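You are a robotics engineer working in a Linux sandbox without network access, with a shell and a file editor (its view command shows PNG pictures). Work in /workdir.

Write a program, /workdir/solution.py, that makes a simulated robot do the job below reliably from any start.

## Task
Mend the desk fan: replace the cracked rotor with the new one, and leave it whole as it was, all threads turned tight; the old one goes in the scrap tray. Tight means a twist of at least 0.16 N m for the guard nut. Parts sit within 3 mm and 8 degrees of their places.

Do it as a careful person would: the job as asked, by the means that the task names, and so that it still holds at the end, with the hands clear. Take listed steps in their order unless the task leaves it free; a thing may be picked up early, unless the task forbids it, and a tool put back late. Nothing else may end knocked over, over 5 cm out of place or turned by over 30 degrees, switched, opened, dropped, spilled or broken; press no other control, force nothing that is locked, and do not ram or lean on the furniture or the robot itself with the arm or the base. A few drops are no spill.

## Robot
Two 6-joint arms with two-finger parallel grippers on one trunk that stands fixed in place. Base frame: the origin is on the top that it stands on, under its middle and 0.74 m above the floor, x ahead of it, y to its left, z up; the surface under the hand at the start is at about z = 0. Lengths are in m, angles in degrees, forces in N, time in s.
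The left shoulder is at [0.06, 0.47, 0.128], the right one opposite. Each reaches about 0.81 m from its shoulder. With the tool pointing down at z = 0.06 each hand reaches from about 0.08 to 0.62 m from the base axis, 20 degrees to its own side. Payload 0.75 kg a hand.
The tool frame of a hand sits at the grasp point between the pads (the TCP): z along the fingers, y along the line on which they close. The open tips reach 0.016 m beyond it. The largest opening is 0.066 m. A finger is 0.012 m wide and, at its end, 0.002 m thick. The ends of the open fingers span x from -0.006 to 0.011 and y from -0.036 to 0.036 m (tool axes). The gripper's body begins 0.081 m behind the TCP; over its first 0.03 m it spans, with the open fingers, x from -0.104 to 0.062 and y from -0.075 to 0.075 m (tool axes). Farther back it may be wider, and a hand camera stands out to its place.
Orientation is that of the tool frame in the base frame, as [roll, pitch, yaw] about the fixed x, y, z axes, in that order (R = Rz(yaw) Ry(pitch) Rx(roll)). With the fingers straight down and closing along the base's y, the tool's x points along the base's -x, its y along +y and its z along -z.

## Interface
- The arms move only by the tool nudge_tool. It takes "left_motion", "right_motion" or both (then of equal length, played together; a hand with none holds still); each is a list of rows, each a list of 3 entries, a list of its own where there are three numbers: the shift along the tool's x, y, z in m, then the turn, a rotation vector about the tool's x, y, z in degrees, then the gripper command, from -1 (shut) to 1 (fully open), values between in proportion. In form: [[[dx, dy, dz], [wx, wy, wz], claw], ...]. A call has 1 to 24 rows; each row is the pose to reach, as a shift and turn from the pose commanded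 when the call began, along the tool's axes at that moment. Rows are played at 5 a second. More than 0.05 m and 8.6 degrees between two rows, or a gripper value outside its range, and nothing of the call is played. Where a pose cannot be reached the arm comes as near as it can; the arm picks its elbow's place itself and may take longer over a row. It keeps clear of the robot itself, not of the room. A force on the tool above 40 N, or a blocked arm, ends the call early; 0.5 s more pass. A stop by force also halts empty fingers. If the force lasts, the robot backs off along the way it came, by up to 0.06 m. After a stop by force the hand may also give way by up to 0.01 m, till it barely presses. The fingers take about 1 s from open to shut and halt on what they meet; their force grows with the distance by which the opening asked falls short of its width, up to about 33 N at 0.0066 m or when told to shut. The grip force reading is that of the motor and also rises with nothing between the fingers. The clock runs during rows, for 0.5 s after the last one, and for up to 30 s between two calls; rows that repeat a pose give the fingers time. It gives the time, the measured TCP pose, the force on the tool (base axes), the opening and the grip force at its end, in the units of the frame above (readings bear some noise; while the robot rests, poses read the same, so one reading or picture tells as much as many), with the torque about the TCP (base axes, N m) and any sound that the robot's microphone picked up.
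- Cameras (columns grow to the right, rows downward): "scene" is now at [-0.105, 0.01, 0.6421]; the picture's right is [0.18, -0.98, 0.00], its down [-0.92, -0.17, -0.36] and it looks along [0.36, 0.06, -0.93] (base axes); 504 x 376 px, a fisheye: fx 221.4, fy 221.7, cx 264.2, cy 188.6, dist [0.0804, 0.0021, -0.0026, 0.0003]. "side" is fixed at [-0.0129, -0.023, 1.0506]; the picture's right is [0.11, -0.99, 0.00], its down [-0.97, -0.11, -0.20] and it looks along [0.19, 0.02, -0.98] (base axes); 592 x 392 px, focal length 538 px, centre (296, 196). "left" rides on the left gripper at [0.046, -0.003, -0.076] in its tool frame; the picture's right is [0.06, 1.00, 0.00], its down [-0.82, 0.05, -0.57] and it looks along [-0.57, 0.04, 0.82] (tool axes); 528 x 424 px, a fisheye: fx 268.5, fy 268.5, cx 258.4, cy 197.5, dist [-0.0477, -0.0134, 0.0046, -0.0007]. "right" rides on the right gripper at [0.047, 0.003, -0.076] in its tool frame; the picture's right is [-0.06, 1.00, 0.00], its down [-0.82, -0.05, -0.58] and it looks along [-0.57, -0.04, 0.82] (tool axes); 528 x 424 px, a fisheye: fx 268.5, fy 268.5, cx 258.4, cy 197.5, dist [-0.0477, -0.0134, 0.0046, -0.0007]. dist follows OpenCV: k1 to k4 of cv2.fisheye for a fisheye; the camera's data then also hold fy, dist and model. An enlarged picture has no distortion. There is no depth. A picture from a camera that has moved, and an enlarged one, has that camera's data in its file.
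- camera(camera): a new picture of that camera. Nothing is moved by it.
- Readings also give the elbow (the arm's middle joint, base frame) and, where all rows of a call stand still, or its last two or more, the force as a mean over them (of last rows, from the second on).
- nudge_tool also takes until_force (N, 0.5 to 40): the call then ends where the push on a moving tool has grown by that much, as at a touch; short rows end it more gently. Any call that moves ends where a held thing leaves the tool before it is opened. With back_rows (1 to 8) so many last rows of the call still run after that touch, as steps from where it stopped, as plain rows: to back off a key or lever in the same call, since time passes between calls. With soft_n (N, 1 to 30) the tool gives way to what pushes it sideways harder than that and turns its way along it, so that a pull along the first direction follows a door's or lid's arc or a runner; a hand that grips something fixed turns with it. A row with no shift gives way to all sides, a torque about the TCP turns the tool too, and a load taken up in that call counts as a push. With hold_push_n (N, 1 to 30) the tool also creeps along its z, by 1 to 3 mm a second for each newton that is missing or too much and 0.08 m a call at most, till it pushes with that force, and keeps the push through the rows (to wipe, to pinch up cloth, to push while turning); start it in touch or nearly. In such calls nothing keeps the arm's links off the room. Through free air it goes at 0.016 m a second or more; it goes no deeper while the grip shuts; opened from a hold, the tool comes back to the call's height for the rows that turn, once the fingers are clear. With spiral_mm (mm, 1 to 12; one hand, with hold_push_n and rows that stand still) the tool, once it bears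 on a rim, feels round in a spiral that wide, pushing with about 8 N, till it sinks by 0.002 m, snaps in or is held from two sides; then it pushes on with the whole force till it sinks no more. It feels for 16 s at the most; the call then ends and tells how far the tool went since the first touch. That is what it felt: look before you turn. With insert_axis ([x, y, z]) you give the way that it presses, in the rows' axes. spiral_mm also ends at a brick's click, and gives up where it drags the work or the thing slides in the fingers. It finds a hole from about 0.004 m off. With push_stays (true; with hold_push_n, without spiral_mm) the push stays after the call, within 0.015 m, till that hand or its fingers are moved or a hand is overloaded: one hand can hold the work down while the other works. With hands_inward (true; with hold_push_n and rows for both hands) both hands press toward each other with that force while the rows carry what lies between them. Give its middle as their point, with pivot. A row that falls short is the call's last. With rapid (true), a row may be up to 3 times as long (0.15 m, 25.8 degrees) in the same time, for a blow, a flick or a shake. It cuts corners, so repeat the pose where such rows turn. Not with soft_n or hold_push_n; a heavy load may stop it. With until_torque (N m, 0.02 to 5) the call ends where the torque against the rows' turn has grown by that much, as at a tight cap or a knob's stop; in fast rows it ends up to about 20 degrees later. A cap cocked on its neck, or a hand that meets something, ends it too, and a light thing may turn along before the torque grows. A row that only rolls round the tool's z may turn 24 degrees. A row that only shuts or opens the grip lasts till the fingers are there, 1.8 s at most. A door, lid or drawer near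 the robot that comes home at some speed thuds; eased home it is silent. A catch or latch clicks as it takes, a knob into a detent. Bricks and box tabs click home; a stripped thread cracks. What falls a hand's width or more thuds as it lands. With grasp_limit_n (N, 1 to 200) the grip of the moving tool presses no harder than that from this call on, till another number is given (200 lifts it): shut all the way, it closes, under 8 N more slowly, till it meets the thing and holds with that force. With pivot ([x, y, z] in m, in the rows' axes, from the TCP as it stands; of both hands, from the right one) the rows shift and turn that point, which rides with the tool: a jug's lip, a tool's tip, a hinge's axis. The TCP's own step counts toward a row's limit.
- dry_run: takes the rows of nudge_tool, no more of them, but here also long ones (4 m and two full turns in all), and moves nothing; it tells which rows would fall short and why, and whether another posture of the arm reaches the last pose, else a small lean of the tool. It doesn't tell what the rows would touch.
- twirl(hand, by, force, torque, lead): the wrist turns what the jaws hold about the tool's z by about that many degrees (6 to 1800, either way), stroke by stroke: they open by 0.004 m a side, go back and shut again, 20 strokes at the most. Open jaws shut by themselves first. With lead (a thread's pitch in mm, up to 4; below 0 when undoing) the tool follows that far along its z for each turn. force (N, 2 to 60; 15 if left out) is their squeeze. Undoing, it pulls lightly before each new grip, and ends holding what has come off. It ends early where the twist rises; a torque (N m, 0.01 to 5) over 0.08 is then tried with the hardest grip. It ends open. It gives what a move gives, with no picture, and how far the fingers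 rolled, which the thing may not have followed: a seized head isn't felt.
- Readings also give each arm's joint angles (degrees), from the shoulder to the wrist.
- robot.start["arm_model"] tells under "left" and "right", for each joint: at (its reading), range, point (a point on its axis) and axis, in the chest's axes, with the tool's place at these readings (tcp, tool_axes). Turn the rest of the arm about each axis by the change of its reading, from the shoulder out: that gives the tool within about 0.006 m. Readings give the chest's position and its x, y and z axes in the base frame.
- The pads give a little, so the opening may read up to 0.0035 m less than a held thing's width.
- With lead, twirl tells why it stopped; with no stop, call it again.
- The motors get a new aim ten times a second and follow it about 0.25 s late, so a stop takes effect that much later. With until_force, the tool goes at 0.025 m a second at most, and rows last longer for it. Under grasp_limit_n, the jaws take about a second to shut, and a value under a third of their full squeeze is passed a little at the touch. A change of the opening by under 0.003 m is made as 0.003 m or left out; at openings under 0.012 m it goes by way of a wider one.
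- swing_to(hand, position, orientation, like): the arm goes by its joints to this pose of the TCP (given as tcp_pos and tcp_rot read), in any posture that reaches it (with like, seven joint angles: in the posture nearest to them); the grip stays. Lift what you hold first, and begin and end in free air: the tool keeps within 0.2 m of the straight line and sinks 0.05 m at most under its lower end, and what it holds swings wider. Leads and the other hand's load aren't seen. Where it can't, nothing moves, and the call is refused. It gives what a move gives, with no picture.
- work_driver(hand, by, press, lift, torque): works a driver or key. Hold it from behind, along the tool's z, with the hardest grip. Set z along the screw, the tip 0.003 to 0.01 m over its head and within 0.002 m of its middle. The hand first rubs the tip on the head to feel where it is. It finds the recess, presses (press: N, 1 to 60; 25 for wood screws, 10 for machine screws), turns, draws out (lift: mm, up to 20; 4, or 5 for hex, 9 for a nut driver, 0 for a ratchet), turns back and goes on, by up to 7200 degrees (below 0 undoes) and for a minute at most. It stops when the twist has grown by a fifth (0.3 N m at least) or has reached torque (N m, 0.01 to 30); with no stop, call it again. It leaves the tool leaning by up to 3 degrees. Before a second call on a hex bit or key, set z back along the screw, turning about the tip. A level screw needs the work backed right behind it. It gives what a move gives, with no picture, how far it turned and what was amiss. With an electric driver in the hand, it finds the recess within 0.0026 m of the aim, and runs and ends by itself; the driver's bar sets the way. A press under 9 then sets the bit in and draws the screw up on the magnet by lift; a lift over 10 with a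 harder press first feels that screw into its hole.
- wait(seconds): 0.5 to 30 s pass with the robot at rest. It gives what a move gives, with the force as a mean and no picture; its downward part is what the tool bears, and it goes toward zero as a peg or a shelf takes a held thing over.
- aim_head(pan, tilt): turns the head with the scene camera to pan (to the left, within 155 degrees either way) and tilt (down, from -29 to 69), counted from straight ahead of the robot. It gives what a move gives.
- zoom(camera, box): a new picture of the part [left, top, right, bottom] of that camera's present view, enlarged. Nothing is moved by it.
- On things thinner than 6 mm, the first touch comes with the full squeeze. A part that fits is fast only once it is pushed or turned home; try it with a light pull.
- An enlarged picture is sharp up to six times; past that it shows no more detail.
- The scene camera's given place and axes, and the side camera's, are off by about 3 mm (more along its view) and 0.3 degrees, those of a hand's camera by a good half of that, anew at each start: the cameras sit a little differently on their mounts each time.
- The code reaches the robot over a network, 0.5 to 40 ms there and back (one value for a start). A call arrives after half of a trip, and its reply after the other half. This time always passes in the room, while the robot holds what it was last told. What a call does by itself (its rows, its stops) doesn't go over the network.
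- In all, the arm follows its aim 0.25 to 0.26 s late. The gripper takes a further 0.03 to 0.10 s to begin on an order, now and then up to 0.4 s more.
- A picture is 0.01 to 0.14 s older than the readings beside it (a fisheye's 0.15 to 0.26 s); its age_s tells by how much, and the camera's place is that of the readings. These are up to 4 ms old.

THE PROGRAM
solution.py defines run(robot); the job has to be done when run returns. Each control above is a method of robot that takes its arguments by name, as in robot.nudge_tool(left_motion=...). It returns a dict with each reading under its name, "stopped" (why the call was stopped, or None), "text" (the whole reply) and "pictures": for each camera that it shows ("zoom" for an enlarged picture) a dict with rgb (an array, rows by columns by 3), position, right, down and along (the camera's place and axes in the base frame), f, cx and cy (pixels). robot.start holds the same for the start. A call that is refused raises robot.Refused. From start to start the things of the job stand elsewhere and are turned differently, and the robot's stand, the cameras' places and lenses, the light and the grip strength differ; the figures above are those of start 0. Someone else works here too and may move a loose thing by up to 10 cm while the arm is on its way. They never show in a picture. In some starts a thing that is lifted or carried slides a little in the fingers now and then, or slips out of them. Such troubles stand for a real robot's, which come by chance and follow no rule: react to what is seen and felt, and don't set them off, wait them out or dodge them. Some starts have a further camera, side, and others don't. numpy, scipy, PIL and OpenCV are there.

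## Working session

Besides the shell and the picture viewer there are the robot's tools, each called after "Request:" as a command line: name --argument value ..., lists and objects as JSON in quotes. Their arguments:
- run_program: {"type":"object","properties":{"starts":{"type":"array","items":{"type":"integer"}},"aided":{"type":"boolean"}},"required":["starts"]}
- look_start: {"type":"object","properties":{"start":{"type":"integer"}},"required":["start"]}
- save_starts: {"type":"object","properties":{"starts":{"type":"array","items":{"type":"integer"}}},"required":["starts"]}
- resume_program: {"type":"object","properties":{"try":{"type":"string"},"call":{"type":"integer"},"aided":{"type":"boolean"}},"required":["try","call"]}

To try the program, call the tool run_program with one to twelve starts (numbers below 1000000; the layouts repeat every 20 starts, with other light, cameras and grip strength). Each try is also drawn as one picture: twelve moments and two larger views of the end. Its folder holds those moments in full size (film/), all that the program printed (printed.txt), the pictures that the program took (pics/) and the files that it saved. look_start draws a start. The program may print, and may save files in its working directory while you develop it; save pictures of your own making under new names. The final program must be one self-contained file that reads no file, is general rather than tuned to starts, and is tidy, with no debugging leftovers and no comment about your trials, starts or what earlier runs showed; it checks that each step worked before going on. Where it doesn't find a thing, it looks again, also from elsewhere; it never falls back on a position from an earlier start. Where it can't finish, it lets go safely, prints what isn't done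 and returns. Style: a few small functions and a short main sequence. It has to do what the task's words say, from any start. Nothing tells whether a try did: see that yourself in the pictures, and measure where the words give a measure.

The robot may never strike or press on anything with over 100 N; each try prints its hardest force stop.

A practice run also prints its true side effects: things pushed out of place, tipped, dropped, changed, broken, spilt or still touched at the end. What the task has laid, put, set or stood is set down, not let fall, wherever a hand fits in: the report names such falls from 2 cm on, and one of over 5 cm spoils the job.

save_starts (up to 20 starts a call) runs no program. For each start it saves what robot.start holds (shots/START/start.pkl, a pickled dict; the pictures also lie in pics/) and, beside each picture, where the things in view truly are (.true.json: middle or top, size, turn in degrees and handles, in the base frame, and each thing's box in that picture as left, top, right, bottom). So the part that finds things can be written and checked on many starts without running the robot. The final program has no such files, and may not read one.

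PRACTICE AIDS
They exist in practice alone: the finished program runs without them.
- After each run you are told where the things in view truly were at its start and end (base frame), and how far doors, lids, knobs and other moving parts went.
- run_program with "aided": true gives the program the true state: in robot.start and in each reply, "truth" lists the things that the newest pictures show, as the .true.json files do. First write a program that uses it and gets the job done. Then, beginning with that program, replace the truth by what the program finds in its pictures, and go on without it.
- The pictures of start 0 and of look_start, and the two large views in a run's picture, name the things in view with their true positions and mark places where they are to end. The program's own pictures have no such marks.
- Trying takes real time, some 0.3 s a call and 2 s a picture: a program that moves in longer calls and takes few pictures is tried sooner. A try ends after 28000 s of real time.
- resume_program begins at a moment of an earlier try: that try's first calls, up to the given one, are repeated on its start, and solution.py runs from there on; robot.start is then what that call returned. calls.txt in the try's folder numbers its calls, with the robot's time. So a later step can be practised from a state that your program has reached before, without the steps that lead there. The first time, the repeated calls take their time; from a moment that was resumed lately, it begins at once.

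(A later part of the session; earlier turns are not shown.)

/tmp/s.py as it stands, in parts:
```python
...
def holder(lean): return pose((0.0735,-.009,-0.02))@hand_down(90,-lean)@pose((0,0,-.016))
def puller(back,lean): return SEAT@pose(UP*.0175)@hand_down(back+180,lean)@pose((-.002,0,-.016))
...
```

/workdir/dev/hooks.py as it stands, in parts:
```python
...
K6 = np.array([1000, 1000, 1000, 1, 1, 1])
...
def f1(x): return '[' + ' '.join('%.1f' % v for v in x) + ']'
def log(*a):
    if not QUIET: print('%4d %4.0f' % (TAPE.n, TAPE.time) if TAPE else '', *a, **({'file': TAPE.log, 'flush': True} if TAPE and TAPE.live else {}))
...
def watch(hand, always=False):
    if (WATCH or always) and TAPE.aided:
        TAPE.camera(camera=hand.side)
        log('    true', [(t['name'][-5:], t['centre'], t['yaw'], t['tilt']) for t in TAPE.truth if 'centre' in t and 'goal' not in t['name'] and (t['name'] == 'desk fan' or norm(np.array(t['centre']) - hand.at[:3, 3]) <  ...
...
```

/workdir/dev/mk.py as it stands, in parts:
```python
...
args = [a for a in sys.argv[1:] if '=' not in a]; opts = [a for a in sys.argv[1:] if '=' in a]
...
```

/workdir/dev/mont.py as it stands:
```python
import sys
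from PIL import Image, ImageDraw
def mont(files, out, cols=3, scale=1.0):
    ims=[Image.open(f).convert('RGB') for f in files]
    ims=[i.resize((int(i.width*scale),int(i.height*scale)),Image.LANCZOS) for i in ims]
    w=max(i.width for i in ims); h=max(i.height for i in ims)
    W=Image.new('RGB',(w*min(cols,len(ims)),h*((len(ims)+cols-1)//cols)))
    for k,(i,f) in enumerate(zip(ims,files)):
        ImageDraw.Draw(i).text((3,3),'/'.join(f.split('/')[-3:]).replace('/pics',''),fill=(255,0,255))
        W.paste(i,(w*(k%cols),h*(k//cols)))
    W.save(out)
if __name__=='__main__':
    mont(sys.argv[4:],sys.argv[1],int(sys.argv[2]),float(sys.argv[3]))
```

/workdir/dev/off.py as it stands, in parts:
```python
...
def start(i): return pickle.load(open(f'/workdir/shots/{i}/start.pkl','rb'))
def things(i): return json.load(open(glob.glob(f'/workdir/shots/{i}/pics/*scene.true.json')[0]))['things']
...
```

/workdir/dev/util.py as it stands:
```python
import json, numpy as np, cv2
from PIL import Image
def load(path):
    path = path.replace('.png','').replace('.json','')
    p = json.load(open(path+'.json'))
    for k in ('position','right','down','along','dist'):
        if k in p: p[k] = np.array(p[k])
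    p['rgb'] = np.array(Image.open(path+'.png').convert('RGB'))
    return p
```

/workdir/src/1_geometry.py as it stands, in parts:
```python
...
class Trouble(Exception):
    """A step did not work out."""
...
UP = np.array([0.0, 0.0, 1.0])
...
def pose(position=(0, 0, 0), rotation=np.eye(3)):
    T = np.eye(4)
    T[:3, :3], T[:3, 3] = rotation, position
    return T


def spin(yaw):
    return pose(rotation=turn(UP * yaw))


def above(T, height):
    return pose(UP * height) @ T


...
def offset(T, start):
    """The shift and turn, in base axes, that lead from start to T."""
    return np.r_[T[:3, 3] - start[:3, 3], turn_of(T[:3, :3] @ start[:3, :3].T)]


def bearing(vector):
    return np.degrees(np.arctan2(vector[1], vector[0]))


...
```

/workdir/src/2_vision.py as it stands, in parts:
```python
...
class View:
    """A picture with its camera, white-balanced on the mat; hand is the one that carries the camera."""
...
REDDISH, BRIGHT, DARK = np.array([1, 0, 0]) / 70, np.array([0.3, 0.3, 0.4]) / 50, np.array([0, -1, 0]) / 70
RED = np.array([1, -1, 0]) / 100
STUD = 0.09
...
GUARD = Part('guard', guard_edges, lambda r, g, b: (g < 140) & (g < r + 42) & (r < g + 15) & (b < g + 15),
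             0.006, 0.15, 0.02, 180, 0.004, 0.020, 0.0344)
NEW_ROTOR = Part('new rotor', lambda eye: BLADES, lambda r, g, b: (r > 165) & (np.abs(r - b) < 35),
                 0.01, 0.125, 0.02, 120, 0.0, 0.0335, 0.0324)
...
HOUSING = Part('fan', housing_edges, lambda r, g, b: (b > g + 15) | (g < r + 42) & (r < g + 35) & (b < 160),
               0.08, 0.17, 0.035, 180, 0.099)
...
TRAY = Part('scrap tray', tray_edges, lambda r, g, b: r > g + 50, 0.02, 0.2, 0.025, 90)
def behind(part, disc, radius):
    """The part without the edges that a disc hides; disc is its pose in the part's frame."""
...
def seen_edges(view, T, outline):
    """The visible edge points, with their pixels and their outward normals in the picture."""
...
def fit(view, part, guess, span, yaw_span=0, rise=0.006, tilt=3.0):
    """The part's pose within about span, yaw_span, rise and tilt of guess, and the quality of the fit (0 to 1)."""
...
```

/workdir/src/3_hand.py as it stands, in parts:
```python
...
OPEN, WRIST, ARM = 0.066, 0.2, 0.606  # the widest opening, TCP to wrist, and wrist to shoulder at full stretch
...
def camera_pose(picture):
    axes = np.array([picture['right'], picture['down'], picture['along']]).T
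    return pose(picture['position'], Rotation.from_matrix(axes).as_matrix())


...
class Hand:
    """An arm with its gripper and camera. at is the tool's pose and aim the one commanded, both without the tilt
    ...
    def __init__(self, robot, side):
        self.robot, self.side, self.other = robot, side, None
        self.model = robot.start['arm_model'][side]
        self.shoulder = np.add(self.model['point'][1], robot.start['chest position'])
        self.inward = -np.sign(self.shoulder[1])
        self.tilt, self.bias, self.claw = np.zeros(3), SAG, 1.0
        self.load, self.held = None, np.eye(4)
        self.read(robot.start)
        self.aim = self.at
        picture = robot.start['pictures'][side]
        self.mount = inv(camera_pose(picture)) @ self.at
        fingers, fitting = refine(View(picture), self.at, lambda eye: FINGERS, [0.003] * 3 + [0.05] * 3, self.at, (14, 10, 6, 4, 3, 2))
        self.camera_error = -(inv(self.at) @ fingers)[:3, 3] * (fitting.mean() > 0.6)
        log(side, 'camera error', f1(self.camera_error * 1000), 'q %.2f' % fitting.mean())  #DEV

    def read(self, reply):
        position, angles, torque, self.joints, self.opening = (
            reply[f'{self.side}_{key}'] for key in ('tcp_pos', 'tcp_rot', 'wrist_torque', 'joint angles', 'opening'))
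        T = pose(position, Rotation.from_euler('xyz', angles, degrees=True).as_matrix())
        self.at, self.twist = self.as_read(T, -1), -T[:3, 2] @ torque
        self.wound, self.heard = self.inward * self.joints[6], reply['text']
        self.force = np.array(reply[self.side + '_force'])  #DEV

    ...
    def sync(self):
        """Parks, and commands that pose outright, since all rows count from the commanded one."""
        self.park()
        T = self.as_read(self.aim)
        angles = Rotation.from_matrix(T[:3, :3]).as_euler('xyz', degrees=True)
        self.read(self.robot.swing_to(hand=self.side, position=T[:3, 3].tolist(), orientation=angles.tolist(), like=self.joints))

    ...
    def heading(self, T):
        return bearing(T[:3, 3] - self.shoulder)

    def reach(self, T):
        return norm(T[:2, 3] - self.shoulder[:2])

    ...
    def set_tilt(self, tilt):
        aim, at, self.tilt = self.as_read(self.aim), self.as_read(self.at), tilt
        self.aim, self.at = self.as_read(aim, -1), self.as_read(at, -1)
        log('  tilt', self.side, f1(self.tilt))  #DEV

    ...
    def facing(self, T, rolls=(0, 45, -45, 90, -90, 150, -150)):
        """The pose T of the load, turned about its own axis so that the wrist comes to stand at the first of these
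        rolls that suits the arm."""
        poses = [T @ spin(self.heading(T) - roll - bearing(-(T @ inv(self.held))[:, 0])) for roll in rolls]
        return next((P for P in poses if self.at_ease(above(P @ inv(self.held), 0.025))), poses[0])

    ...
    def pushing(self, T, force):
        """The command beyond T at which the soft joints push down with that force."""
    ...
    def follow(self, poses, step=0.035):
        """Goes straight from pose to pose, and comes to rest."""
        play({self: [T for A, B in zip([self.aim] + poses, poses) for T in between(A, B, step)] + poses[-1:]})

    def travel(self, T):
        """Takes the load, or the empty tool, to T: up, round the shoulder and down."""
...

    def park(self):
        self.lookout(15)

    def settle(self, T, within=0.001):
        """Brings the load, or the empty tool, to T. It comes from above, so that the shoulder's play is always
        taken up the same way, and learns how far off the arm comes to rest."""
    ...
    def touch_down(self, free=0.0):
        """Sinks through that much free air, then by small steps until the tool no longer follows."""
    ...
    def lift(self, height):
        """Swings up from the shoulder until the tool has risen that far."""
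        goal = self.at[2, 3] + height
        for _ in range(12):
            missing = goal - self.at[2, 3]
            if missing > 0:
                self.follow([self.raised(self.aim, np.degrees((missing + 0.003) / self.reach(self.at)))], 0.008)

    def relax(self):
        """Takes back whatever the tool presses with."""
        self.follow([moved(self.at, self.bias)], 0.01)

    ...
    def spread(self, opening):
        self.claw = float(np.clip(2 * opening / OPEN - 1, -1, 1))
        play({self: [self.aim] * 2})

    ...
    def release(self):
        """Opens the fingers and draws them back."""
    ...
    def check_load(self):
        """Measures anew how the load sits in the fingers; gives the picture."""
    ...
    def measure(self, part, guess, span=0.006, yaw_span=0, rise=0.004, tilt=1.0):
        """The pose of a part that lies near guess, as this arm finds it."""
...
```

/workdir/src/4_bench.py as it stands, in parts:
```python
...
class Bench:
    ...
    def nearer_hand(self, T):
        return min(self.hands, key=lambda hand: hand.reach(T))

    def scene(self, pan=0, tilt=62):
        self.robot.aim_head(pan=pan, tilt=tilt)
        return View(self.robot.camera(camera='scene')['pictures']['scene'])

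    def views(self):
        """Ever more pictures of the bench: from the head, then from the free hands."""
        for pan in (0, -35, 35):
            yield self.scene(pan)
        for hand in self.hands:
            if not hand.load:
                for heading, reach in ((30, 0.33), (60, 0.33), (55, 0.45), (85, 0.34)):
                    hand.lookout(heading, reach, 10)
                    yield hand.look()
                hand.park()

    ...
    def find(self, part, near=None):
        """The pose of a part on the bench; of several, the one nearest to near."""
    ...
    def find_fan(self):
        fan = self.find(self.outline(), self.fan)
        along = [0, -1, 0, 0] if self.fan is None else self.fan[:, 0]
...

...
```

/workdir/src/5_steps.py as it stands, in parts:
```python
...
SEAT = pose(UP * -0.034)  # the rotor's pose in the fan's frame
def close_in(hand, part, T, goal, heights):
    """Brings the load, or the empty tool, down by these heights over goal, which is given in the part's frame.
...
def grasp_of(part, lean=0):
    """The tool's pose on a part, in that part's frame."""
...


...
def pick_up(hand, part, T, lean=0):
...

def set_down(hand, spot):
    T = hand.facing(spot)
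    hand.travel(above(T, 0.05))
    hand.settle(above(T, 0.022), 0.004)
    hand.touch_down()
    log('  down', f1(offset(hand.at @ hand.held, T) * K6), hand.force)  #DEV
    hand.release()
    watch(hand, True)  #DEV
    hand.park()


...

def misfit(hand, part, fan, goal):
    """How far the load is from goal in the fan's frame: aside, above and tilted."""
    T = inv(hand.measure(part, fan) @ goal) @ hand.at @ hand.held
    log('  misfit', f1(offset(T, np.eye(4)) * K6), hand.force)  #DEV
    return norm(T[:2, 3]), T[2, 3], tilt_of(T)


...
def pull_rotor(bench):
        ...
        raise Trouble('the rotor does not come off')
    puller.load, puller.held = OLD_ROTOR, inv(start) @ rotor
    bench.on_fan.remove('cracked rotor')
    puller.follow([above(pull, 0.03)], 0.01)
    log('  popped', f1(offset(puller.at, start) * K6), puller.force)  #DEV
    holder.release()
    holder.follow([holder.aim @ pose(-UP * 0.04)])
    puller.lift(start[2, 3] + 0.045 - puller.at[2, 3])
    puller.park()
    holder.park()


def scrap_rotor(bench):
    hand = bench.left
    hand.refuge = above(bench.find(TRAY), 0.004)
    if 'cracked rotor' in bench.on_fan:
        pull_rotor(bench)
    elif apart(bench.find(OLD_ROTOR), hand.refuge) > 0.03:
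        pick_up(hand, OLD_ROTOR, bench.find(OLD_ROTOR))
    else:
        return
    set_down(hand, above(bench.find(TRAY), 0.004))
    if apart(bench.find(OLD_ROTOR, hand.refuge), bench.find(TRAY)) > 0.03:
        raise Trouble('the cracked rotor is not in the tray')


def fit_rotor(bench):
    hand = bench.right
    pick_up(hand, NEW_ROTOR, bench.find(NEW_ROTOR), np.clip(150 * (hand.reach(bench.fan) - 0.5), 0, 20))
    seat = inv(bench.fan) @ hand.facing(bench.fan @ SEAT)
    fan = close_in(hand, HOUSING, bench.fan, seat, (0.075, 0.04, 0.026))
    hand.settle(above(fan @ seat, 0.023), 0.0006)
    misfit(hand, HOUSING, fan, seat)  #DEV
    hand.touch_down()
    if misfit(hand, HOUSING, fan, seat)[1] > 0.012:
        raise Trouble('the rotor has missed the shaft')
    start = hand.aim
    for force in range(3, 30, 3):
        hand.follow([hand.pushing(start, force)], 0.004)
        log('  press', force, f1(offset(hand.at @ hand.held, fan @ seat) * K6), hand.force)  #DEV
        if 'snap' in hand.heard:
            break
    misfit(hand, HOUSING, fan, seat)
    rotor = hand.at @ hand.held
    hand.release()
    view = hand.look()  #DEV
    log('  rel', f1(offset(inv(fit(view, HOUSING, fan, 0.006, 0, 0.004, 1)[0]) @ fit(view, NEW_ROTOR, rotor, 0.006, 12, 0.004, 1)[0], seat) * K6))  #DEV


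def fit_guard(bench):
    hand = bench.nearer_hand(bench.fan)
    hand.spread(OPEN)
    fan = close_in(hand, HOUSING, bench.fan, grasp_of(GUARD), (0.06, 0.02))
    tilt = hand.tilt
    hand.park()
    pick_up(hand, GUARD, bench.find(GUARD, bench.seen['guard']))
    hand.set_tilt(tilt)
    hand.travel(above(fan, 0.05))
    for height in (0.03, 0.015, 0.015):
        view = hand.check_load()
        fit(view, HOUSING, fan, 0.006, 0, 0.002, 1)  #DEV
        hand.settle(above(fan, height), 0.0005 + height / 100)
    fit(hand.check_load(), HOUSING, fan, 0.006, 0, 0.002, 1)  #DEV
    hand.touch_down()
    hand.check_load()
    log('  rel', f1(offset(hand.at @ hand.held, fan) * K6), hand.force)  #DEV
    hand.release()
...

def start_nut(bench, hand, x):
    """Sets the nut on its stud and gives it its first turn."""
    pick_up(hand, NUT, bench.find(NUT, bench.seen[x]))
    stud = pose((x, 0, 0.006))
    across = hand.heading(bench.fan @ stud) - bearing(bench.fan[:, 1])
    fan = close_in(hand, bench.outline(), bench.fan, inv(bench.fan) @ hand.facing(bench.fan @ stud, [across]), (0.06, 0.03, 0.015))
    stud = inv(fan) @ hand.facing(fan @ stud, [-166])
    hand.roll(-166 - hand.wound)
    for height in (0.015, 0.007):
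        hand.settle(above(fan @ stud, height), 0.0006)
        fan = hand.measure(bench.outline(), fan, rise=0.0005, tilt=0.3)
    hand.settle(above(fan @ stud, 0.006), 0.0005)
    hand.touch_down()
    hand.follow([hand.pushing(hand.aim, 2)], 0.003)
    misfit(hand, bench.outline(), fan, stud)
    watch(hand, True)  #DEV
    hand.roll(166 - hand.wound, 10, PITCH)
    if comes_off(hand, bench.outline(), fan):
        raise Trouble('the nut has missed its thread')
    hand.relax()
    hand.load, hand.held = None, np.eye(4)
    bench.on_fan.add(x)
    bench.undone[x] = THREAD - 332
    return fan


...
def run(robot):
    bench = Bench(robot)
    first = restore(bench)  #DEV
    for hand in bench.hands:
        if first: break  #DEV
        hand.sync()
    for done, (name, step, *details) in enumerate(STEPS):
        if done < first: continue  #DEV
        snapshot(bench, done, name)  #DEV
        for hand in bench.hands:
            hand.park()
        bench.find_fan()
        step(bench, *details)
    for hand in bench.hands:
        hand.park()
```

```bash
cd /workdir; cat dev/mk.py dev/hooks.py dev/lg.sh dev/off.py dev/replay.py; ls dev runs | head -150
```

```text
"""mk.py [final | RUN STEP] [stop=N]: builds solution.py"""
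import sys, glob, re, pickle
args = [a for a in sys.argv[1:] if '=' not in a]; opts = [a for a in sys.argv[1:] if '=' in a]
text = '\n\n'.join(open(f).read() for f in sorted(glob.glob('/workdir/src/*.py')))
if args == ['final']:
    text = ''.join(l for l in text.splitlines(True) if not l.rstrip().endswith('#DEV'))
else:
    text += '\n\n' + open('/workdir/dev/hooks.py').read()
    if args:
        run = glob.glob(f'/workdir/runs/{args[0]}*')[0].split('/')[-1]
        text += f'RESUME = {run!r}, {args[1]}\n'
        print('resume', run, 'call', pickle.load(open(f'/workdir/runs/{run}/state{args[1]}.pkl', 'rb'))[0])
    for o in opts: text += o + '\n'
compile(text, 'solution.py', 'exec')
open('/workdir/solution.py', 'w').write(text)
DEBUG = {}
K6 = np.array([1000, 1000, 1000, 1, 1, 1])
np.set_printoptions(precision=4, suppress=True, linewidth=200)
FITS = []
QUIET = False
TAPE = None
RESUME = None
STOP_AT = 99
def f1(x): return '[' + ' '.join('%.1f' % v for v in x) + ']'
def log(*a):
    if not QUIET: print('%4d %4.0f' % (TAPE.n, TAPE.time) if TAPE else '', *a, **({'file': TAPE.log, 'flush': True} if TAPE and TAPE.live else {}))
def overlay(view, dbg, text):
    im = np.clip(view.rgb, 0, 255).astype(np.uint8)
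    im = cv2.resize(im, None, fx=2, fy=2, interpolation=cv2.INTER_CUBIC)
    if 'uv' in dbg:
        for uv, n, s, m, st in zip(dbg['uv'], dbg['n'], dbg['shift'], dbg['miss'], dbg['strength']):
            q = (uv + n * (s - m) + .5) * 2 - .5
            cv2.circle(im, (int(round(q[0])), int(round(q[1]))), 2, (0, 255, 0) if abs(m) < 1 and st > .25 else (255, 0, 0), -1)
    cv2.putText(im, text, (5, 30), 0, 1, (255, 0, 255), 2)
    return im
def log_fit(view, part, guess, fits, spread):
    import os
    T, q = max(fits, key=lambda f: f[1].sum()); q = q.mean(); DEBUG.clear()
    refine(view, T, part.edges, spread, T, (2,))
    n = TAPE.n if TAPE else 0
    if TAPE and TAPE.live:
        os.makedirs('fits', exist_ok=True)
        cv2.imwrite('fits/%04d_%s.jpg' % (n, part.name.replace(' ', '')), overlay(view, DEBUG, '%d %s %.2f' % (n, part.name, q))[..., ::-1])
    else:
        FITS.append((n, part, view, dict(DEBUG), guess, T, q))
    true = ''
    names = {'fan': 'desk fan', 'guard': 'fan guard', 'nut': 'guard nut'}
    c = [t for t in (TAPE.truth if TAPE else []) if t['name'] == names.get(part.name, part.name) and 'centre' in t]
    if c:
        t = min(c, key=lambda t: norm(np.array(t['centre']) - T[:3, 3]))
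        true = 'TRUE %s y%s t%s' % (f1(np.array(t['centre']) * 1000), t.get('yaw'), t.get('tilt'))
    log('  fit', part.name, view.hand.side[0] if view.hand else 'S', 'q %.2f' % q, 'n', len(DEBUG.get('uv', [])), 'd', f1(offset(T, guess) * K6), 'sd', f1(DEBUG.get('sd', np.zeros(6)) * K6), 'at', f1(T[:3, 3] * 1000), 'y%.0f t%.1f' % (bearing(T[:, 0]), tilt_of(T)), true)
PLAIN = ('left_', 'right_', 'chest', 'head', 'time_s', 'left joints', 'right joints', 'stops so far')
def packed(reply):
    r = dict(reply)
    r['pictures'] = {k: dict(p, rgb=cv2.imencode('.png', np.ascontiguousarray(p['rgb']))[1]) for k, p in (reply.get('pictures') or {}).items()}
    return r
def unpacked(r):
    return dict(r, pictures={k: dict(p, rgb=cv2.imdecode(p['rgb'], 1)) for k, p in r['pictures'].items()})
class Tape:
    live = True
    def __init__(self, robot):
        import pickle
        self.robot, self.Refused, self.n, self.time, self.truth = robot, robot.Refused, 0, 0, []
        self.file, self.log = open('tape.pkl', 'wb'), open('log.txt', 'w')
        self.start = robot.start; self.aided = 'truth' in robot.start
        if RESUME:
            self.start = unpacked(pickle.load(open(f'/workdir/runs/{RESUME[0]}/tape.pkl', 'rb')))
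        pickle.dump(packed(self.start), self.file)
    def __getattr__(self, name):
        import pickle
        def call(**kw):
            reply = getattr(self.robot, name)(**kw)
            self.n += 1; self.time = reply.get('time_s') or self.time
            if reply.get('pictures'): self.truth = reply.get('truth') or []
            pickle.dump((self.n, name, kw, packed(reply)), self.file); self.file.flush()
            extra = [l for l in reply['text'].split('\n') if l and not l.startswith(PLAIN)]
            if extra and name not in ('camera', 'zoom'): log('  !!', name, extra)
            return reply
        return call
WATCH = False
def watch(hand, always=False):
    if (WATCH or always) and TAPE.aided:
        TAPE.camera(camera=hand.side)
        log('    true', [(t['name'][-5:], t['centre'], t['yaw'], t['tilt']) for t in TAPE.truth if 'centre' in t and 'goal' not in t['name'] and (t['name'] == 'desk fan' or norm(np.array(t['centre']) - hand.at[:3, 3]) < .08)])
KEEP = ('robot', 'other', 'hands', 'left', 'right', 'load')
def snapshot(bench, done, name):
    import pickle
    if done >= STOP_AT: raise SystemExit
    log('==== step', done, name)
    if TAPE.live: pickle.dump((TAPE.n, [{k: v for k, v in vars(o).items() if k not in KEEP} for o in (bench, *bench.hands)]), open(f'state{done}.pkl', 'wb'))
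def restore(bench):
    import pickle
    if not RESUME: return 0
    TAPE.n, states = pickle.load(open(f'/workdir/runs/{RESUME[0]}/state{RESUME[1]}.pkl', 'rb'))
    for o, s in zip((bench, *bench.hands), states): vars(o).update(s)
    return RESUME[1]
_run = run
def run(robot):
    global TAPE
    TAPE = Tape(robot)
    try:
        _run(TAPE)
    except SystemExit:
        pass
    except Exception:
        import traceback; log(traceback.format_exc()); print('CRASH', TAPE.n, traceback.format_exc().strip().split('\n')[-1][:200])
        for c in ('scene', 'left', 'right'): TAPE.camera(camera=c)
#!/bin/bash
# lg.sh RUN [first step]: compact log
sed -n "/==== step ${2:-0}/,\$p" /workdir/runs/$1/log.txt | grep -v '^  File\|^    [a-z~^]\|^Traceback' | sed 's/ sd \[[^]]*\]//' | cut -c1-${3:-200}
import sys, pickle, glob, re, json, time, os; sys.path.insert(0,'/workdir/dev')
for f in sorted(glob.glob('/workdir/src/*.py')) + ['/workdir/dev/hooks.py']: exec(compile(open(f).read(), f, 'exec'))
from util import load; from draw import *
def start(i): return pickle.load(open(f'/workdir/shots/{i}/start.pkl','rb'))
def things(i): return json.load(open(glob.glob(f'/workdir/shots/{i}/pics/*scene.true.json')[0]))['things']
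def tape(run):
    f = open(glob.glob(f'/workdir/runs/{run}/tape.pkl')[0], 'rb'); out = {0: ('start', {}, pickle.load(f))}
    while True:
        try: n, name, kw, r = pickle.load(f)
        except EOFError: return out
        out[n] = name, kw, r
def pic(t, n): return list(unpacked(t[n][2])['pictures'].values())[0]
def true(t, n, name): return [x for x in t[n][2].get('truth', []) if x['name'] == name and 'centre' in x]
"""replay(run): runs that try's own solution.py on its tape; gives the fit calls (n, view, part, guess, args, T, q)."""
exec(open('/workdir/dev/off.py').read())
def replay(run):
    t = tape(run); ns = {'__name__': 'old'}; calls = []
    exec(compile(open(f'/workdir/runs/{run}/solution.py').read(), 'old', 'exec'), ns)
    class Fake:
        live = False; time = 0; truth = []; aided = 'truth' in t[0][2]
        class Refused(Exception): pass
        def __init__(s): s.start = unpacked(t[0][2]); s.n = 0
        def __getattr__(s, name):
            def call(**kw):
                s.n += 1
                if s.n not in t or t[s.n][0] != name: raise SystemExit
                r = unpacked(t[s.n][2])
                if r['pictures']: s.truth = r.get('truth') or []
                return r
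            return call
    ns['TAPE'] = f = Fake(); ns['QUIET'] = True; ns['log_fit'] = lambda *a: None
    old = ns['fit']
    def fit(view, part, guess, *a, **k):
        T, q = old(view, part, guess, *a, **k); calls.append((f.n, view, part, guess, a, T, q, f.truth)); return T, q
    ns['fit'] = fit
    try: ns['_run'](f)
    except (SystemExit, ns['Trouble']): pass
    return calls
dev:
arm.py
b.sh
base.py
both.py
col.py
draw.py
e1.py
e2.py
e3.py
hooks.py
last.sh
lay.py
lg.sh
mk.py
models.py
mont.py
off.py
paths.py
pics.sh
replay.py
t1.py
t2.py
t3.py
t4.py
t5.py
t6.py
util.py
vis.py
vis0.py

runs:
002_start0
003_start1
004_start1
005_start1
006_start1
007_start3
008_start1
009_start1
010_start1
011_start1
012_start1
013_start1
014_start1
015_start1
016_start1
017_start1
018_start1
019_start1
020_start1
021_start1
022_start1
023_start1
024_start1
025_start1
026_start1
027_start1
028_start1
029_start1
030_start1
031_start1
032_start0
032_start1
032_start19
032_start5
033_start0
033_start1
033_start19
033_start5
034_start5
035_start5
036_start5
037_start0
037_start1
037_start19
037_start5
```

```bash
cd /workdir; ls runs/037_start1 runs/037_start1/film | head -50; dev/lg.sh 037_start1 3 220 | head -120
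```

```text
runs/037_start1:
calls.txt
film
film.png
fits
log.txt
pics
printed.txt
solution.py
state0.pkl
state1.pkl
state2.pkl
state3.pkl
state4.pkl
tape.pkl

runs/037_start1/film:
00_0s.png
01_30s.png
02_67s.png
03_93s.png
04_139s.png
05_171s.png
06_248s.png
07_305s.png
08_367s.png
09_422s.png
10_430s.png
11_455s.png
 194  324 ==== step 3 scrapping the cracked rotor
 197  326   fit fan S q 1.00 n 202 d [0.9 0.2 -2.4 0.1 -0.2 0.1] at [284.2 9.3 96.6] y-116 t0.2 TRUE [281.0 9.0 53.0] y-116.0 t0
 200  330   fit scrap tray S q 0.94 n 80 d [1.5 -1.2 -5.0 1.7 0.8 -14.5] at [268.5 329.8 -5.0] y-104 t1.9 TRUE [260.0 326.0 15.0] y-105.0 t0
 204  341   fit fan r q 0.90 n 188 d [0.4 4.4 5.1 0.9 -3.3 1.9] at [284.5 13.7 104.1] y-114 t3.4 TRUE [281.0 9.0 53.0] y-116.0 t0
 204  341   tilt right [-1.6 -1.6 0.0]
 206  346   settle 2 [1.1 0.9 0.3 0.0 0.1 -0.0] bias [0.6 1.7 2.8 0.2 -0.1 -0.3]
 207  346   fit fan r q 0.82 n 165 d [0.8 0.1 0.3 -0.2 -0.3 -0.1] at [282.8 13.1 100.0] y-115 t0.3 TRUE [281.0 9.0 53.0] y-116.0 t0
 210  352   settle 2 [-0.4 -0.3 -2.0 -0.3 0.1 0.1] bias [0.4 1.4 -0.3 -0.1 0.1 -0.1]
 212  354     true [('k fan', [0.283, 0.003, 0.054], -122.0, 1), ('rotor', [0.281, 0.002, 0.079], -122.0, 1)]
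 216  361   fit fan l q 0.75 n 155 d [-1.4 -9.2 5.5 1.0 -0.7 -3.2] at [282.7 0.1 104.5] y-119 t1.2 TRUE [284.0 3.0 54.0] y-122.0 t1
 216  361   tilt left [-1.7 -0.2 0.0]
 217  364   settle 1 [-1.2 -1.0 1.8 -0.1 -0.1 -0.1] bias [0.1 -1.1 2.7 -0.3 -0.1 0.0]
 218  364   fit fan l q 0.74 n 144 d [0.1 0.5 -0.8 -0.0 -0.0 0.2] at [282.2 -0.5 104.0] y-119 t0.0 TRUE [284.0 3.0 54.0] y-122.0 t1
 219  364   fit cracked rotor l q 0.80 n 88 d [-0.4 -0.4 0.3 0.1 -0.1 -10.2] at [281.8 -0.9 70.3] y-130 t0.1 TRUE [281.0 2.0 79.0] y-122.0 t1
 221  369   settle 2 [-0.1 -0.4 1.5 -0.1 -0.2 -0.1] bias [-0.7 -2.2 4.0 -0.4 -0.3 0.0]
 223  371   pull 8 [-0.4 -0.7 0.7 0.1 -0.2 -0.4] [-13.7  19.3 -14.9] | [0.9 -0.9 0.8 0.1 -0.1 -0.2] [-2.3 -3.9 20.7]
 224  372   pull 11 [-0.5 -0.9 0.9 0.1 -0.2 -0.5] [ -8.3  13.6 -14.4] | [0.9 -0.9 0.7 0.3 -0.1 -0.1] [-0.7 -0.8 26. ]
 225  373   pull 14 [-0.5 -1.1 1.0 0.1 -0.2 -0.6] [  0.5   4.1 -10.3] | [0.8 -0.9 0.7 0.3 -0.1 -0.2] [ 0.5 -6.  32.4]
 226  374   pull 17 [-0.8 -1.1 1.4 0.0 -0.3 -0.8] [-13.5  22.6 -22.5] | [0.6 -0.6 0.5 0.4 0.0 -0.3] [-0.7 -2.6 29.1]
 227  375   pull 20 [-1.1 -1.5 1.7 0.0 -0.4 -0.9] [ -3.7   9.9 -20.1] | [0.4 -0.7 0.2 0.3 0.1 -0.3] [-0.6 -3.1 28.1]
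 228  376   !! nudge_tool ['heard: pop']
 228  376   pull 23 [1.1 -11.7 26.2 -3.4 -0.8 0.5] [ 1.2  2.  -6.8] | [1.8 -1.5 -1.1 0.2 -0.1 -0.2] [-1.3 -5.6 28. ]
 229  378   popped [-1.7 0.2 24.8 0.4 0.0 -0.4] [-9.6 14.4 -3.2]
 246  401   fit scrap tray S q 0.89 n 80 d [1.5 -1.2 -5.0 1.8 0.9 -14.4] at [268.5 329.8 -5.0] y-104 t2.0 TRUE [260.0 326.0 15.0] y-105.0 t0
 248  409   settle 1 [0.4 1.0 -3.5 0.5 0.1 0.0] bias [-0.3 -1.6 1.6 -0.0 -0.2 0.0]
 249  410     sink [2.5] [ 1.7 -0.3  6.4]
 250  411     sink [4.5] [1.8 0.1 7.3]
 251  412     sink [3.4] [2.2 0.3 7. ]
 252  413     sink [4.8] [1.1 0.9 6.2]
 253  414     sink [2.0] [ 0.8  0.1 10.2]
 254  415     sink [3.6] [ 1.2 -0.9 10.4]
 255  416     sink [2.2] [-1.7  0.4 21.9]
 256  417     sink [1.3] [-4.5  0.8 26.7]
 256  417   down [-9.1 4.0 1.5 12.6 19.0 -0.1] [-4.5  0.8 26.7]
 262  422     true [('k fan', [0.285, 0.0, 0.053], -125.0, 0), ('rotor', [0.265, 0.332, 0.018], -38.0, 0), (' tray', [0.261, 0.325, 0.015], -105.0, 0)]
 266  427   fit cracked rotor S q 0.81 n 120 d [1.5 6.9 -1.9 0.1 0.1 56.2] at [269.9 336.8 2.1] y-48 t0.1 TRUE [265.0 332.0 18.0] y-38.0 t0
 269  428   fit scrap tray S q 0.90 n 80 d [-5.7 7.2 -5.2 1.7 0.9 -14.5] at [270.3 329.2 -5.2] y-104 t1.9 TRUE [261.0 325.0 15.0] y-105.0 t0
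 269  428 ==== step 4 fitting the new rotor
 272  430   fit fan S q 0.99 n 202 d [4.3 -9.0 -2.6 0.0 -0.2 -8.5] at [288.4 0.3 96.4] y-125 t0.2 TRUE [285.0 0.0 53.0] y-125.0 t0
 275  434   fit new rotor S q 0.97 n 120 d [2.3 0.5 -3.2 0.4 0.1 -25.6] at [257.3 -238.5 -3.2] y-116 t0.4 TRUE [252.0 -238.0 14.0] y-105.0 t0
 278  439   fit new rotor r q 1.00 n 117 d [-9.3 3.5 -1.5 0.1 2.7 3.0] at [248.0 -235.1 -1.5] y7 t2.7 TRUE [252.0 -238.0 14.0] y-105.0 t0
 278  439   tilt right [0.5 0.1 0.0]
 279  442   settle 1 [1.7 0.2 0.6 0.3 -0.1 0.2] bias [1.5 1.5 0.1 0.1 0.1 0.0]
 280  442   fit new rotor r q 1.00 n 102 d [1.1 0.3 1.2 0.1 -0.0 -0.2] at [253.6 -234.9 -0.6] y7 t0.1 TRUE [252.0 -238.0 14.0] y-105.0 t0
 282  447   settle 2 [-0.5 0.7 1.2 0.1 -0.3 -0.0] bias [0.6 1.5 0.8 0.1 -0.1 -0.2]
 286  451   fit new rotor r q 1.00 n 87 d [0.6 -1.1 -5.8 -0.6 0.6 1.8] at [260.1 -229.9 17.2] y9 t3.3 TRUE [258.0 -233.0 29.0] y-103.0 t3
 288  454   fit new rotor r q 1.00 n 87 d [-0.0 -0.1 -1.0 -0.2 -0.1 -0.0] at [288.9 -4.7 130.8] y20 t1.5 TRUE [289.0 -7.0 145.0] y-93.0 t2
 288  454   fit fan r q 0.00 n 0 d [0.0 0.0 -12.0 0.0 0.0 -12.0] at [288.4 0.3 87.0] y-137 t0.0 TRUE [285.0 0.0 53.0] y-125.0 t0
 288  454 Traceback (most recent call last):
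    _run(TAPE)
    T = hand.measure(part, T, 0.025, 12, 0.012, 4)
<run_path>.Trouble: the fan is not where it was
```

View /workdir/start0/pics/000_scene.png

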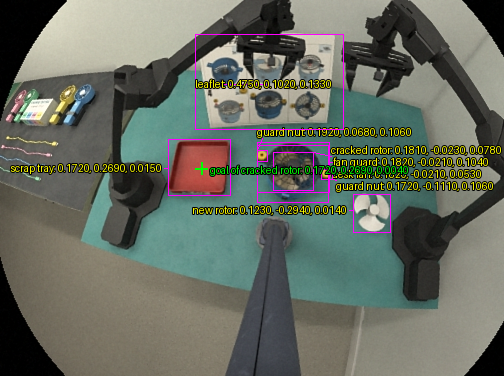

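```bash
cd /workdir; dev/lg.sh 037_start19 3 200 | head -70; ls runs/037_start19/pics | tail -30
```

```text
 183  305 ==== step 3 scrapping the cracked rotor
 187  308   fit fan S q 0.96 n 204 d [1.7 -0.1 -6.0 0.0 0.1 -0.2] at [200.9 -68.5 93.0] y-52 t0.1 TRUE [199.0 -67.0 53.0] y-52.0 t0
 190  312   fit scrap tray S q 0.70 n 80 d [4.8 1.1 -9.5 2.0 1.8 -15.4] at [286.8 254.1 -9.5] y-105 t2.7 TRUE [279.0 252.0 15.0] y-107.0 t0
 194  321   fit fan r q 0.91 n 160 d [7.7 6.5 18.8 2.5 -1.1 -3.1] at [208.5 -61.9 117.8] y-55 t2.7 TRUE [199.0 -67.0 53.0] y-52.0 t0
 194  321   tilt right [5.5 -1.5 0.0]
 195  324   settle 1 [0.4 1.1 0.6 0.2 -0.1 -0.1] bias [0.0 0.5 1.3 0.1 -0.1 0.0]
 196  324   fit fan r q 0.87 n 157 d [1.3 0.5 0.6 0.0 -0.2 -0.4] at [209.4 -62.8 114.5] y-55 t0.2 TRUE [199.0 -67.0 53.0] y-52.0 t0
 203  339   settle 5 [-0.3 -0.7 -2.2 0.1 -0.1 -0.0] bias [1.1 -1.7 -3.0 -1.1 -0.0 0.0]
 205  340     true [('k fan', [0.205, -0.069, 0.055], -57.0, 2), ('rotor', [0.205, -0.072, 0.079], -57.0, 2)]
 209  347   fit fan l q 0.80 n 153 d [-7.4 -13.3 3.4 1.1 0.8 -6.2] at [193.5 -81.8 102.4] y-58 t1.3 TRUE [205.0 -69.0 54.0] y-57.0 t1
 209  347   tilt left [0.4 -1.9 0.0]
 211  353   settle 2 [1.3 -0.2 2.0 -0.2 -0.1 0.1] bias [0.9 -0.9 3.1 -0.4 -0.0 -0.0]
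 212  353   fit fan l q 0.72 n 141 d [0.1 1.6 -0.4 -0.2 -0.1 -0.1] at [194.4 -81.4 102.2] y-58 t0.2 TRUE [206.0 -69.0 54.0] y-57.0 t1
 213  353   fit cracked rotor l q 0.72 n 86 d [0.1 -0.3 0.2 0.1 -0.1 -9.9] at [194.6 -81.8 68.4] y-68 t0.2 TRUE [205.0 -71.0 79.0] y-57.0 t1
 215  357   settle 2 [0.0 -0.6 0.5 -0.1 -0.1 0.1] bias [1.1 -0.5 3.5 -0.4 -0.1 0.1]
 217  360   pull 8 [0.1 0.0 0.1 -0.0 0.0 -0.1] [ -2.8  10.8 -10.9] | [-1.0 3.7 4.6 1.3 0.1 -0.0] [-1.8 -0.7 29.3]
 218  361   pull 11 [0.0 -0.1 0.3 0.0 -0.3 -0.2] [ -3.9  18.5 -17.5] | [-1.2 3.6 4.5 1.2 0.1 -0.1] [-2.8 -1.6 32.8]
 219  362   !! nudge_tool ['heard: pop']
 219  362   pull 14 [1.0 -3.5 6.5 -0.6 -0.5 -0.2] [-2.2  3.1 -5.1] | [-1.8 1.6 2.3 0.4 -0.1 0.3] [-5.1 -5.6 34.5]
 220  363   popped [1.0 -0.7 15.3 1.2 -0.1 0.4] [-0.3  2.8 -3.8]
 234  381   fit scrap tray S q 0.47 n 80 d [25.9 -9.9 0.0 -0.1 0.0 -16.8] at [283.9 249.1 0.0] y-107 t0.1 TRUE [279.0 252.0 15.0] y-107.0 t0
 237  383   fit scrap tray S q 0.50 n 80 d [25.2 -12.2 -0.4 -0.1 0.1 -16.7] at [283.2 249.8 -0.4] y-107 t0.2 TRUE [279.0 252.0 15.0] y-107.0 t0
 240  385   fit scrap tray S q 0.46 n 80 d [21.3 -7.4 0.6 0.1 0.2 -16.7] at [285.3 248.6 0.6] y-107 t0.2 TRUE [279.0 252.0 15.0] y-107.0 t0
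 245  393   !! nudge_tool ['stopped in row 6 (right hand): the force on the tool passed its limit at 45 N (the readings are from after the stop) (hand on the other arm); the commanded pose is now the 
 245  393 Traceback (most recent call last):
    _run(TAPE)
                         ~~~~~~~~~~^^^^^^
                ~~~~~~~~~~^^
                                   @ pose(rotation=turn(twist)))
                                   ^^^^^^^^^^^^^^^^^^^^^^^^^^^^^
                 for heading, reach, z, *twist in np.linspace(a, b, count + 1)] + [T])
                 ^^^^^^^^^^^^^^^^^^^^^^^^^^^^^^^^^^^^^^^^^^^^^^^^^^^^^^^^^^^^^^^^^^^^^
<run_path>.Trouble: stopped in row 6 (right hand): the force on the tool passed its limit at 45 N (the readings are from after the stop) (hand on the other arm); the commanded pose is now the measured

237_right.json
237_right.png
241_left.json
241_left.png
245_left.json
245_left.png
246_left.json
246_left.png
267_scene.json
267_scene.png
268_zoom.json
268_zoom.png
270_scene.json
270_scene.png
271_zoom.json
271_zoom.png
273_scene.json
273_scene.png
274_zoom.json
274_zoom.png
276_right.json
276_right.png
278_right.json
278_right.png
280_scene.json
280_scene.png
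281_left.json
281_left.png
282_right.json
282_right.png
```

```bash
cd /workdir; ls runs/037_start19/fits | tail -8; python3 dev/mont.py /tmp/m.png 2 0.5 runs/037_start19/fits/0190* runs/037_start19/fits/0234* runs/037_start19/fits/0237* runs/037_start1/fits/0246*
```

```text
0194_fan.jpg
0196_fan.jpg
0209_fan.jpg
0212_fan.jpg
0213_crackedrotor.jpg
0234_scraptray.jpg
0237_scraptray.jpg
0240_scraptray.jpg
```

View /tmp/m.png

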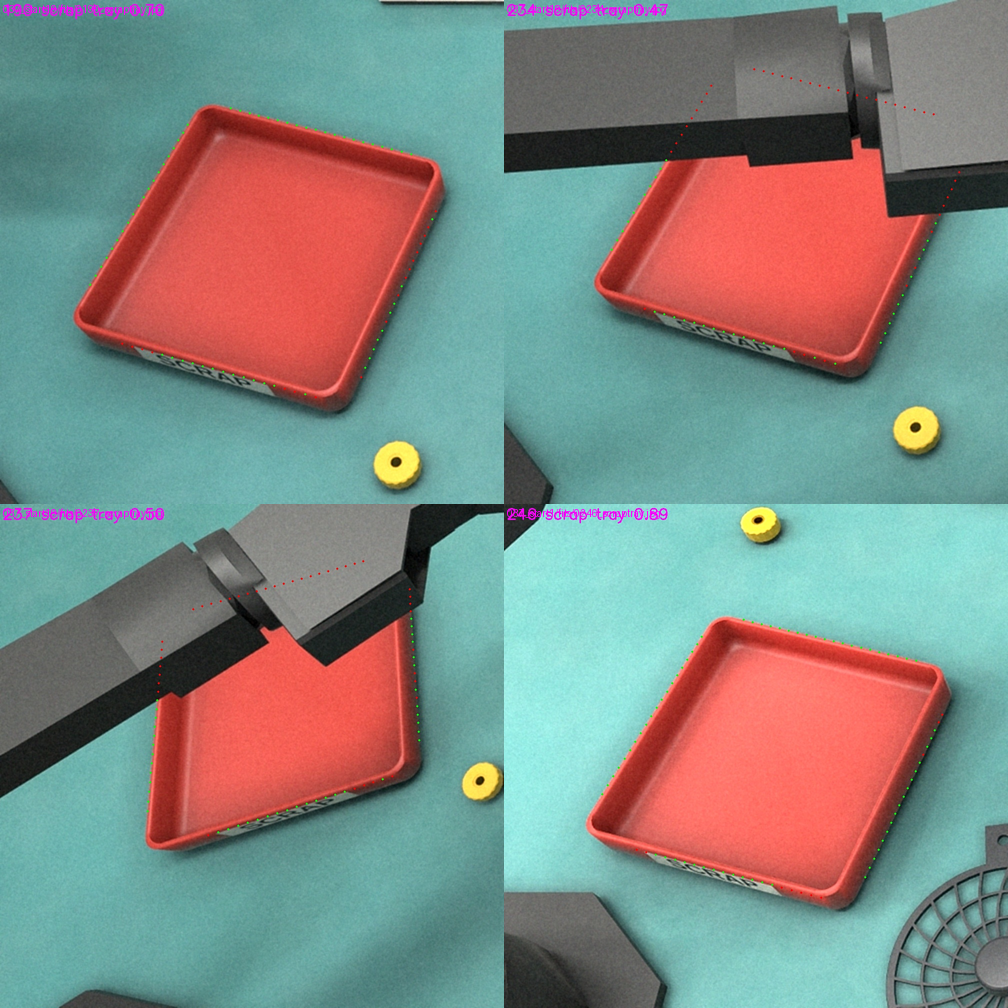

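```bash
cd /workdir; cat > /tmp/a.py <<'E'
exec(open('/workdir/dev/off.py').read())
for i in (0,1,5,19):
    print([ (t['name'], t.get('size')) for t in things(i) if 'tray' in t['name'] or 'rotor' in t['name']])
QUIET=True
class R: pass
for i in range(20):
    r=R(); r.start=start(i); h=Hand(r,'right')
    f=[t for t in things(i) if t['name']=='desk fan'][0]
    fan=pose((*f['centre'][:2],.099))@spin(f['yaw'])
    lean=np.clip(150*(h.reach(fan)-.5),0,20)
    k=h.heading(fan)-bearing(fan[:,1])
    out=[]
    for ht in (.06,.05,.045,.04,.035,.026):
        load=above(fan@SEAT@spin(k),ht); tool=load@grasp_of(NEW_ROTOR,lean)
        p=r.start['pictures']['right']; h.true_from_read=tool@inv(camera_pose(p)@h.mount); h.at=tool; h.opening=.032
        v=View(p,h)
        part=behind(HOUSING, inv(fan)@load@pose(UP*.009), .0665)
        out.append(len(seen_edges(v,fan,part.edges)[0]))
    print(i,'reach %.3f lean %.0f k %.0f'%(h.reach(fan),lean,k),out)
E
python3 /tmp/a.py
```

```text
[('new rotor', [0.121, 0.122, 0.027]), ('cracked rotor', [0.121, 0.122, 0.027]), ('scrap tray', [0.168, 0.168]), ('scrap tray', [0.18, 0.18, 0.03])]
[('new rotor', [0.121, 0.122, 0.027]), ('cracked rotor', [0.121, 0.122, 0.027]), ('scrap tray', [0.168, 0.168]), ('scrap tray', [0.18, 0.18, 0.03])]
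[('new rotor', [0.121, 0.122, 0.027]), ('cracked rotor', [0.121, 0.122, 0.027]), ('scrap tray', [0.168, 0.168]), ('scrap tray', [0.18, 0.18, 0.03])]
[('new rotor', [0.121, 0.122, 0.027]), ('cracked rotor', [0.121, 0.122, 0.027]), ('scrap tray', [0.168, 0.168]), ('scrap tray', [0.18, 0.18, 0.03])]
0 reach 0.465 lean 0 k 81 [0, 15, 27, 42, 72, 112]
1 reach 0.525 lean 4 k 101 [1, 11, 26, 44, 69, 115]
2 reach 0.443 lean 0 k 83 [0, 11, 23, 37, 68, 113]
3 reach 0.459 lean 0 k 56 [7, 12, 16, 29, 53, 104]
4 reach 0.514 lean 2 k 43 [21, 28, 30, 40, 63, 111]
5 reach 0.545 lean 7 k 61 [5, 12, 22, 32, 49, 99]
6 reach 0.477 lean 0 k 113 [0, 7, 17, 29, 55, 104]
7 reach 0.510 lean 1 k 62 [3, 7, 14, 23, 47, 97]
8 reach 0.518 lean 3 k 81 [0, 12, 24, 38, 64, 111]
9 reach 0.525 lean 4 k 34 [20, 30, 33, 42, 63, 112]
10 reach 0.603 lean 15 k 63 [10, 17, 22, 32, 45, 98]
11 reach 0.490 lean 0 k 25 [18, 32, 40, 47, 63, 115]
12 reach 0.478 lean 0 k 46 [14, 12, 16, 23, 44, 97]
13 reach 0.488 lean 0 k 73 [0, 12, 21, 34, 61, 108]
14 reach 0.580 lean 12 k 78 [8, 19, 33, 44, 61, 108]
15 reach 0.449 lean 0 k 69 [0, 2, 12, 24, 52, 102]
16 reach 0.597 lean 14 k 30 [26, 35, 39, 47, 57, 110]
17 reach 0.495 lean 0 k 56 [7, 11, 16, 28, 53, 102]
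18 reach 0.492 lean 0 k 77 [0, 15, 25, 38, 66, 106]
19 reach 0.429 lean 0 k 32 [19, 23, 32, 36, 58, 110]
```

```bash
cd /workdir; python3 - <<'E'
import re
p='src/2_vision.py'; s=open(p).read()
s=s.replace("RED = np.array([1, -1, 0]) / 100","RED = np.array([1, -1, 0]) / 40")
open(p,'w').write(s)

p='src/3_hand.py'; s=open(p).read()
s=s.replace("""        self.load, self.held = None, np.eye(4)
        self.read(robot.start)""","""        self.load, self.held, self.refuge = None, np.eye(4), None
        self.read(robot.start)""")
s=s.replace("""load is the part that it holds, and held that part's pose in the tool frame.\"\"\"""","""load is the part that it holds, held that part's pose in the tool frame, and
    refuge a place where the part can be stood if the work is broken off.\"\"\"""")
open(p,'w').write(s)

p='src/4_bench.py'; s=open(p).read()
s=s.replace("""        for pan in (0, -35, 35):
            yield self.scene(pan)
""","""        self.park()
        for pan in (0, -35, 35):
            yield self.scene(pan)
""")
s=s.replace("""    def scene(self, pan=0, tilt=62):""","""    def park(self):
        for hand in self.hands:
            hand.park()

    def scene(self, pan=0, tilt=62):""")
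open(p,'w').write(s)

p='src/5_steps.py'; s=open(p).read()
old=s[s.index("def set_down(hand, spot):"):s.index("def misfit(")]
new='''def set_down(hand, spot, holder=None):
    """Stands the load at spot. A part that is to hold it there is measured on the way."""
    T = hand.facing(spot)
    hand.travel(above(T, 0.042))
    if holder:
        T[:2, 3] = hand.measure(holder, spot, 0.02, 6, 0.012, 4)[:2, 3]
        hand.settle(above(T, 0.042), 0.004)
    hand.settle(above(T, 0.022), 0.004)
    hand.touch_down()
    log('  down', f1(offset(hand.at @ hand.held, T) * K6), hand.force)  #DEV
    hand.release()
    watch(hand, True)  #DEV
    hand.park()


def fetch(bench, hand, part, seat, lean=0):
    """Brings a part over its seat in the open fan, and gives the fan's pose. The part hides the fan, so the empty
    hand measures that first."""
    T = bench.find(part, bench.seen.get(part.name))
    hand.spread(OPEN)
    fan = close_in(hand, HOUSING, bench.fan, seat @ grasp_of(part, lean), (0.06, 0.03))
    tilt = hand.tilt
    pick_up(hand, part, T, lean)
    hand.set_tilt(tilt)
    return fan


def clear_away(bench):
    """Stands whatever the hands still hold at its refuge, and parks them."""
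    for hand in bench.hands:
        if not hand.load or abs(hand.opening - hand.load.width) > 0.004:
            hand.release()
    for hand in bench.hands:
        if hand.load:
            hand.relax()
            hand.lift(0.03)
            set_down(hand, hand.refuge)
        hand.sync()


'''
s=s.replace(old,new)
s=s.replace("""    puller.park()
    holder.park()
""","")
s=s.replace("""    set_down(hand, above(bench.find(TRAY), 0.004))
""","""    set_down(hand, above(bench.find(TRAY), 0.004), TRAY)
""")
old=s[s.index("def fit_rotor(bench):"):s.index("def start_nut(")]
new='''def fit_rotor(bench):
    hand = bench.right
    seat = SEAT @ spin(hand.heading(bench.fan) - bearing(bench.fan[:, 1]))
    fan = fetch(bench, hand, NEW_ROTOR, seat, np.clip(150 * (hand.reach(bench.fan) - 0.5), 0, 20))
    seat = inv(fan) @ hand.facing(fan @ SEAT)
    hand.travel(above(fan @ seat, 0.06))
    for height in (0.04, 0.026):
        hand.settle(above(fan @ seat, height), height / 25)
        fan = hand.measure(HOUSING, fan, rise=0.002, tilt=0.5)
    hand.settle(above(fan @ seat, 0.023), 0.0006)
    misfit(hand, HOUSING, fan, seat)  #DEV
    watch(hand, True)  #DEV
    hand.touch_down()
    if misfit(hand, HOUSING, fan, seat)[1] > 0.012:
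        raise Trouble('the rotor has missed the shaft')
    start = hand.aim
    for force in range(3, 30, 3):
        hand.follow([hand.pushing(start, force)], 0.004)
        log('  press', force, f1(offset(hand.at @ hand.held, fan @ seat) * K6), hand.force)  #DEV
        if 'snap' in hand.heard:
            break
    else:
        raise Trouble('the rotor does not snap home')
    misfit(hand, HOUSING, fan, seat)  #DEV
    hand.release()
    watch(hand, True)  #DEV


def fit_guard(bench):
    hand = bench.nearer_hand(bench.fan)
    fan = fetch(bench, hand, GUARD, np.eye(4))
    hand.travel(above(fan, 0.05))
    for height in (0.03, 0.015, 0.015):
        view = hand.check_load()
        fit(view, HOUSING, fan, 0.006, 0, 0.002, 1)  #DEV
        hand.settle(above(fan, height), 0.0005 + height / 100)
    fit(hand.check_load(), HOUSING, fan, 0.006, 0, 0.002, 1)  #DEV
    watch(hand, True)  #DEV
    hand.touch_down()
    hand.check_load()
    log('  rel', f1(offset(hand.at @ hand.held, fan) * K6), hand.force)  #DEV
    hand.release()
    bench.on_fan.add('guard')
    log('  rel', f1(offset(hand.measure(GUARD, fan), fan) * K6))  #DEV
    watch(hand, True)  #DEV


'''
s=s.replace(old,new)
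s=s.replace("""        for hand in bench.hands:
            hand.park()
        bench.find_fan()
        step(bench, *details)
    for hand in bench.hands:
        hand.park()""","""        bench.find_fan()
        step(bench, *details)
    bench.park()""")
open(p,'w').write(s)
p='dev/mk.py'; s=open(p).read()
s=s.replace("glob.glob(f'/workdir/runs/{args[0]}*')[0]","glob.glob(f'/workdir/runs/{args[0]}')[0]")
open(p,'w').write(s)
E
python3 dev/mk.py
```

```text
(no output)
```

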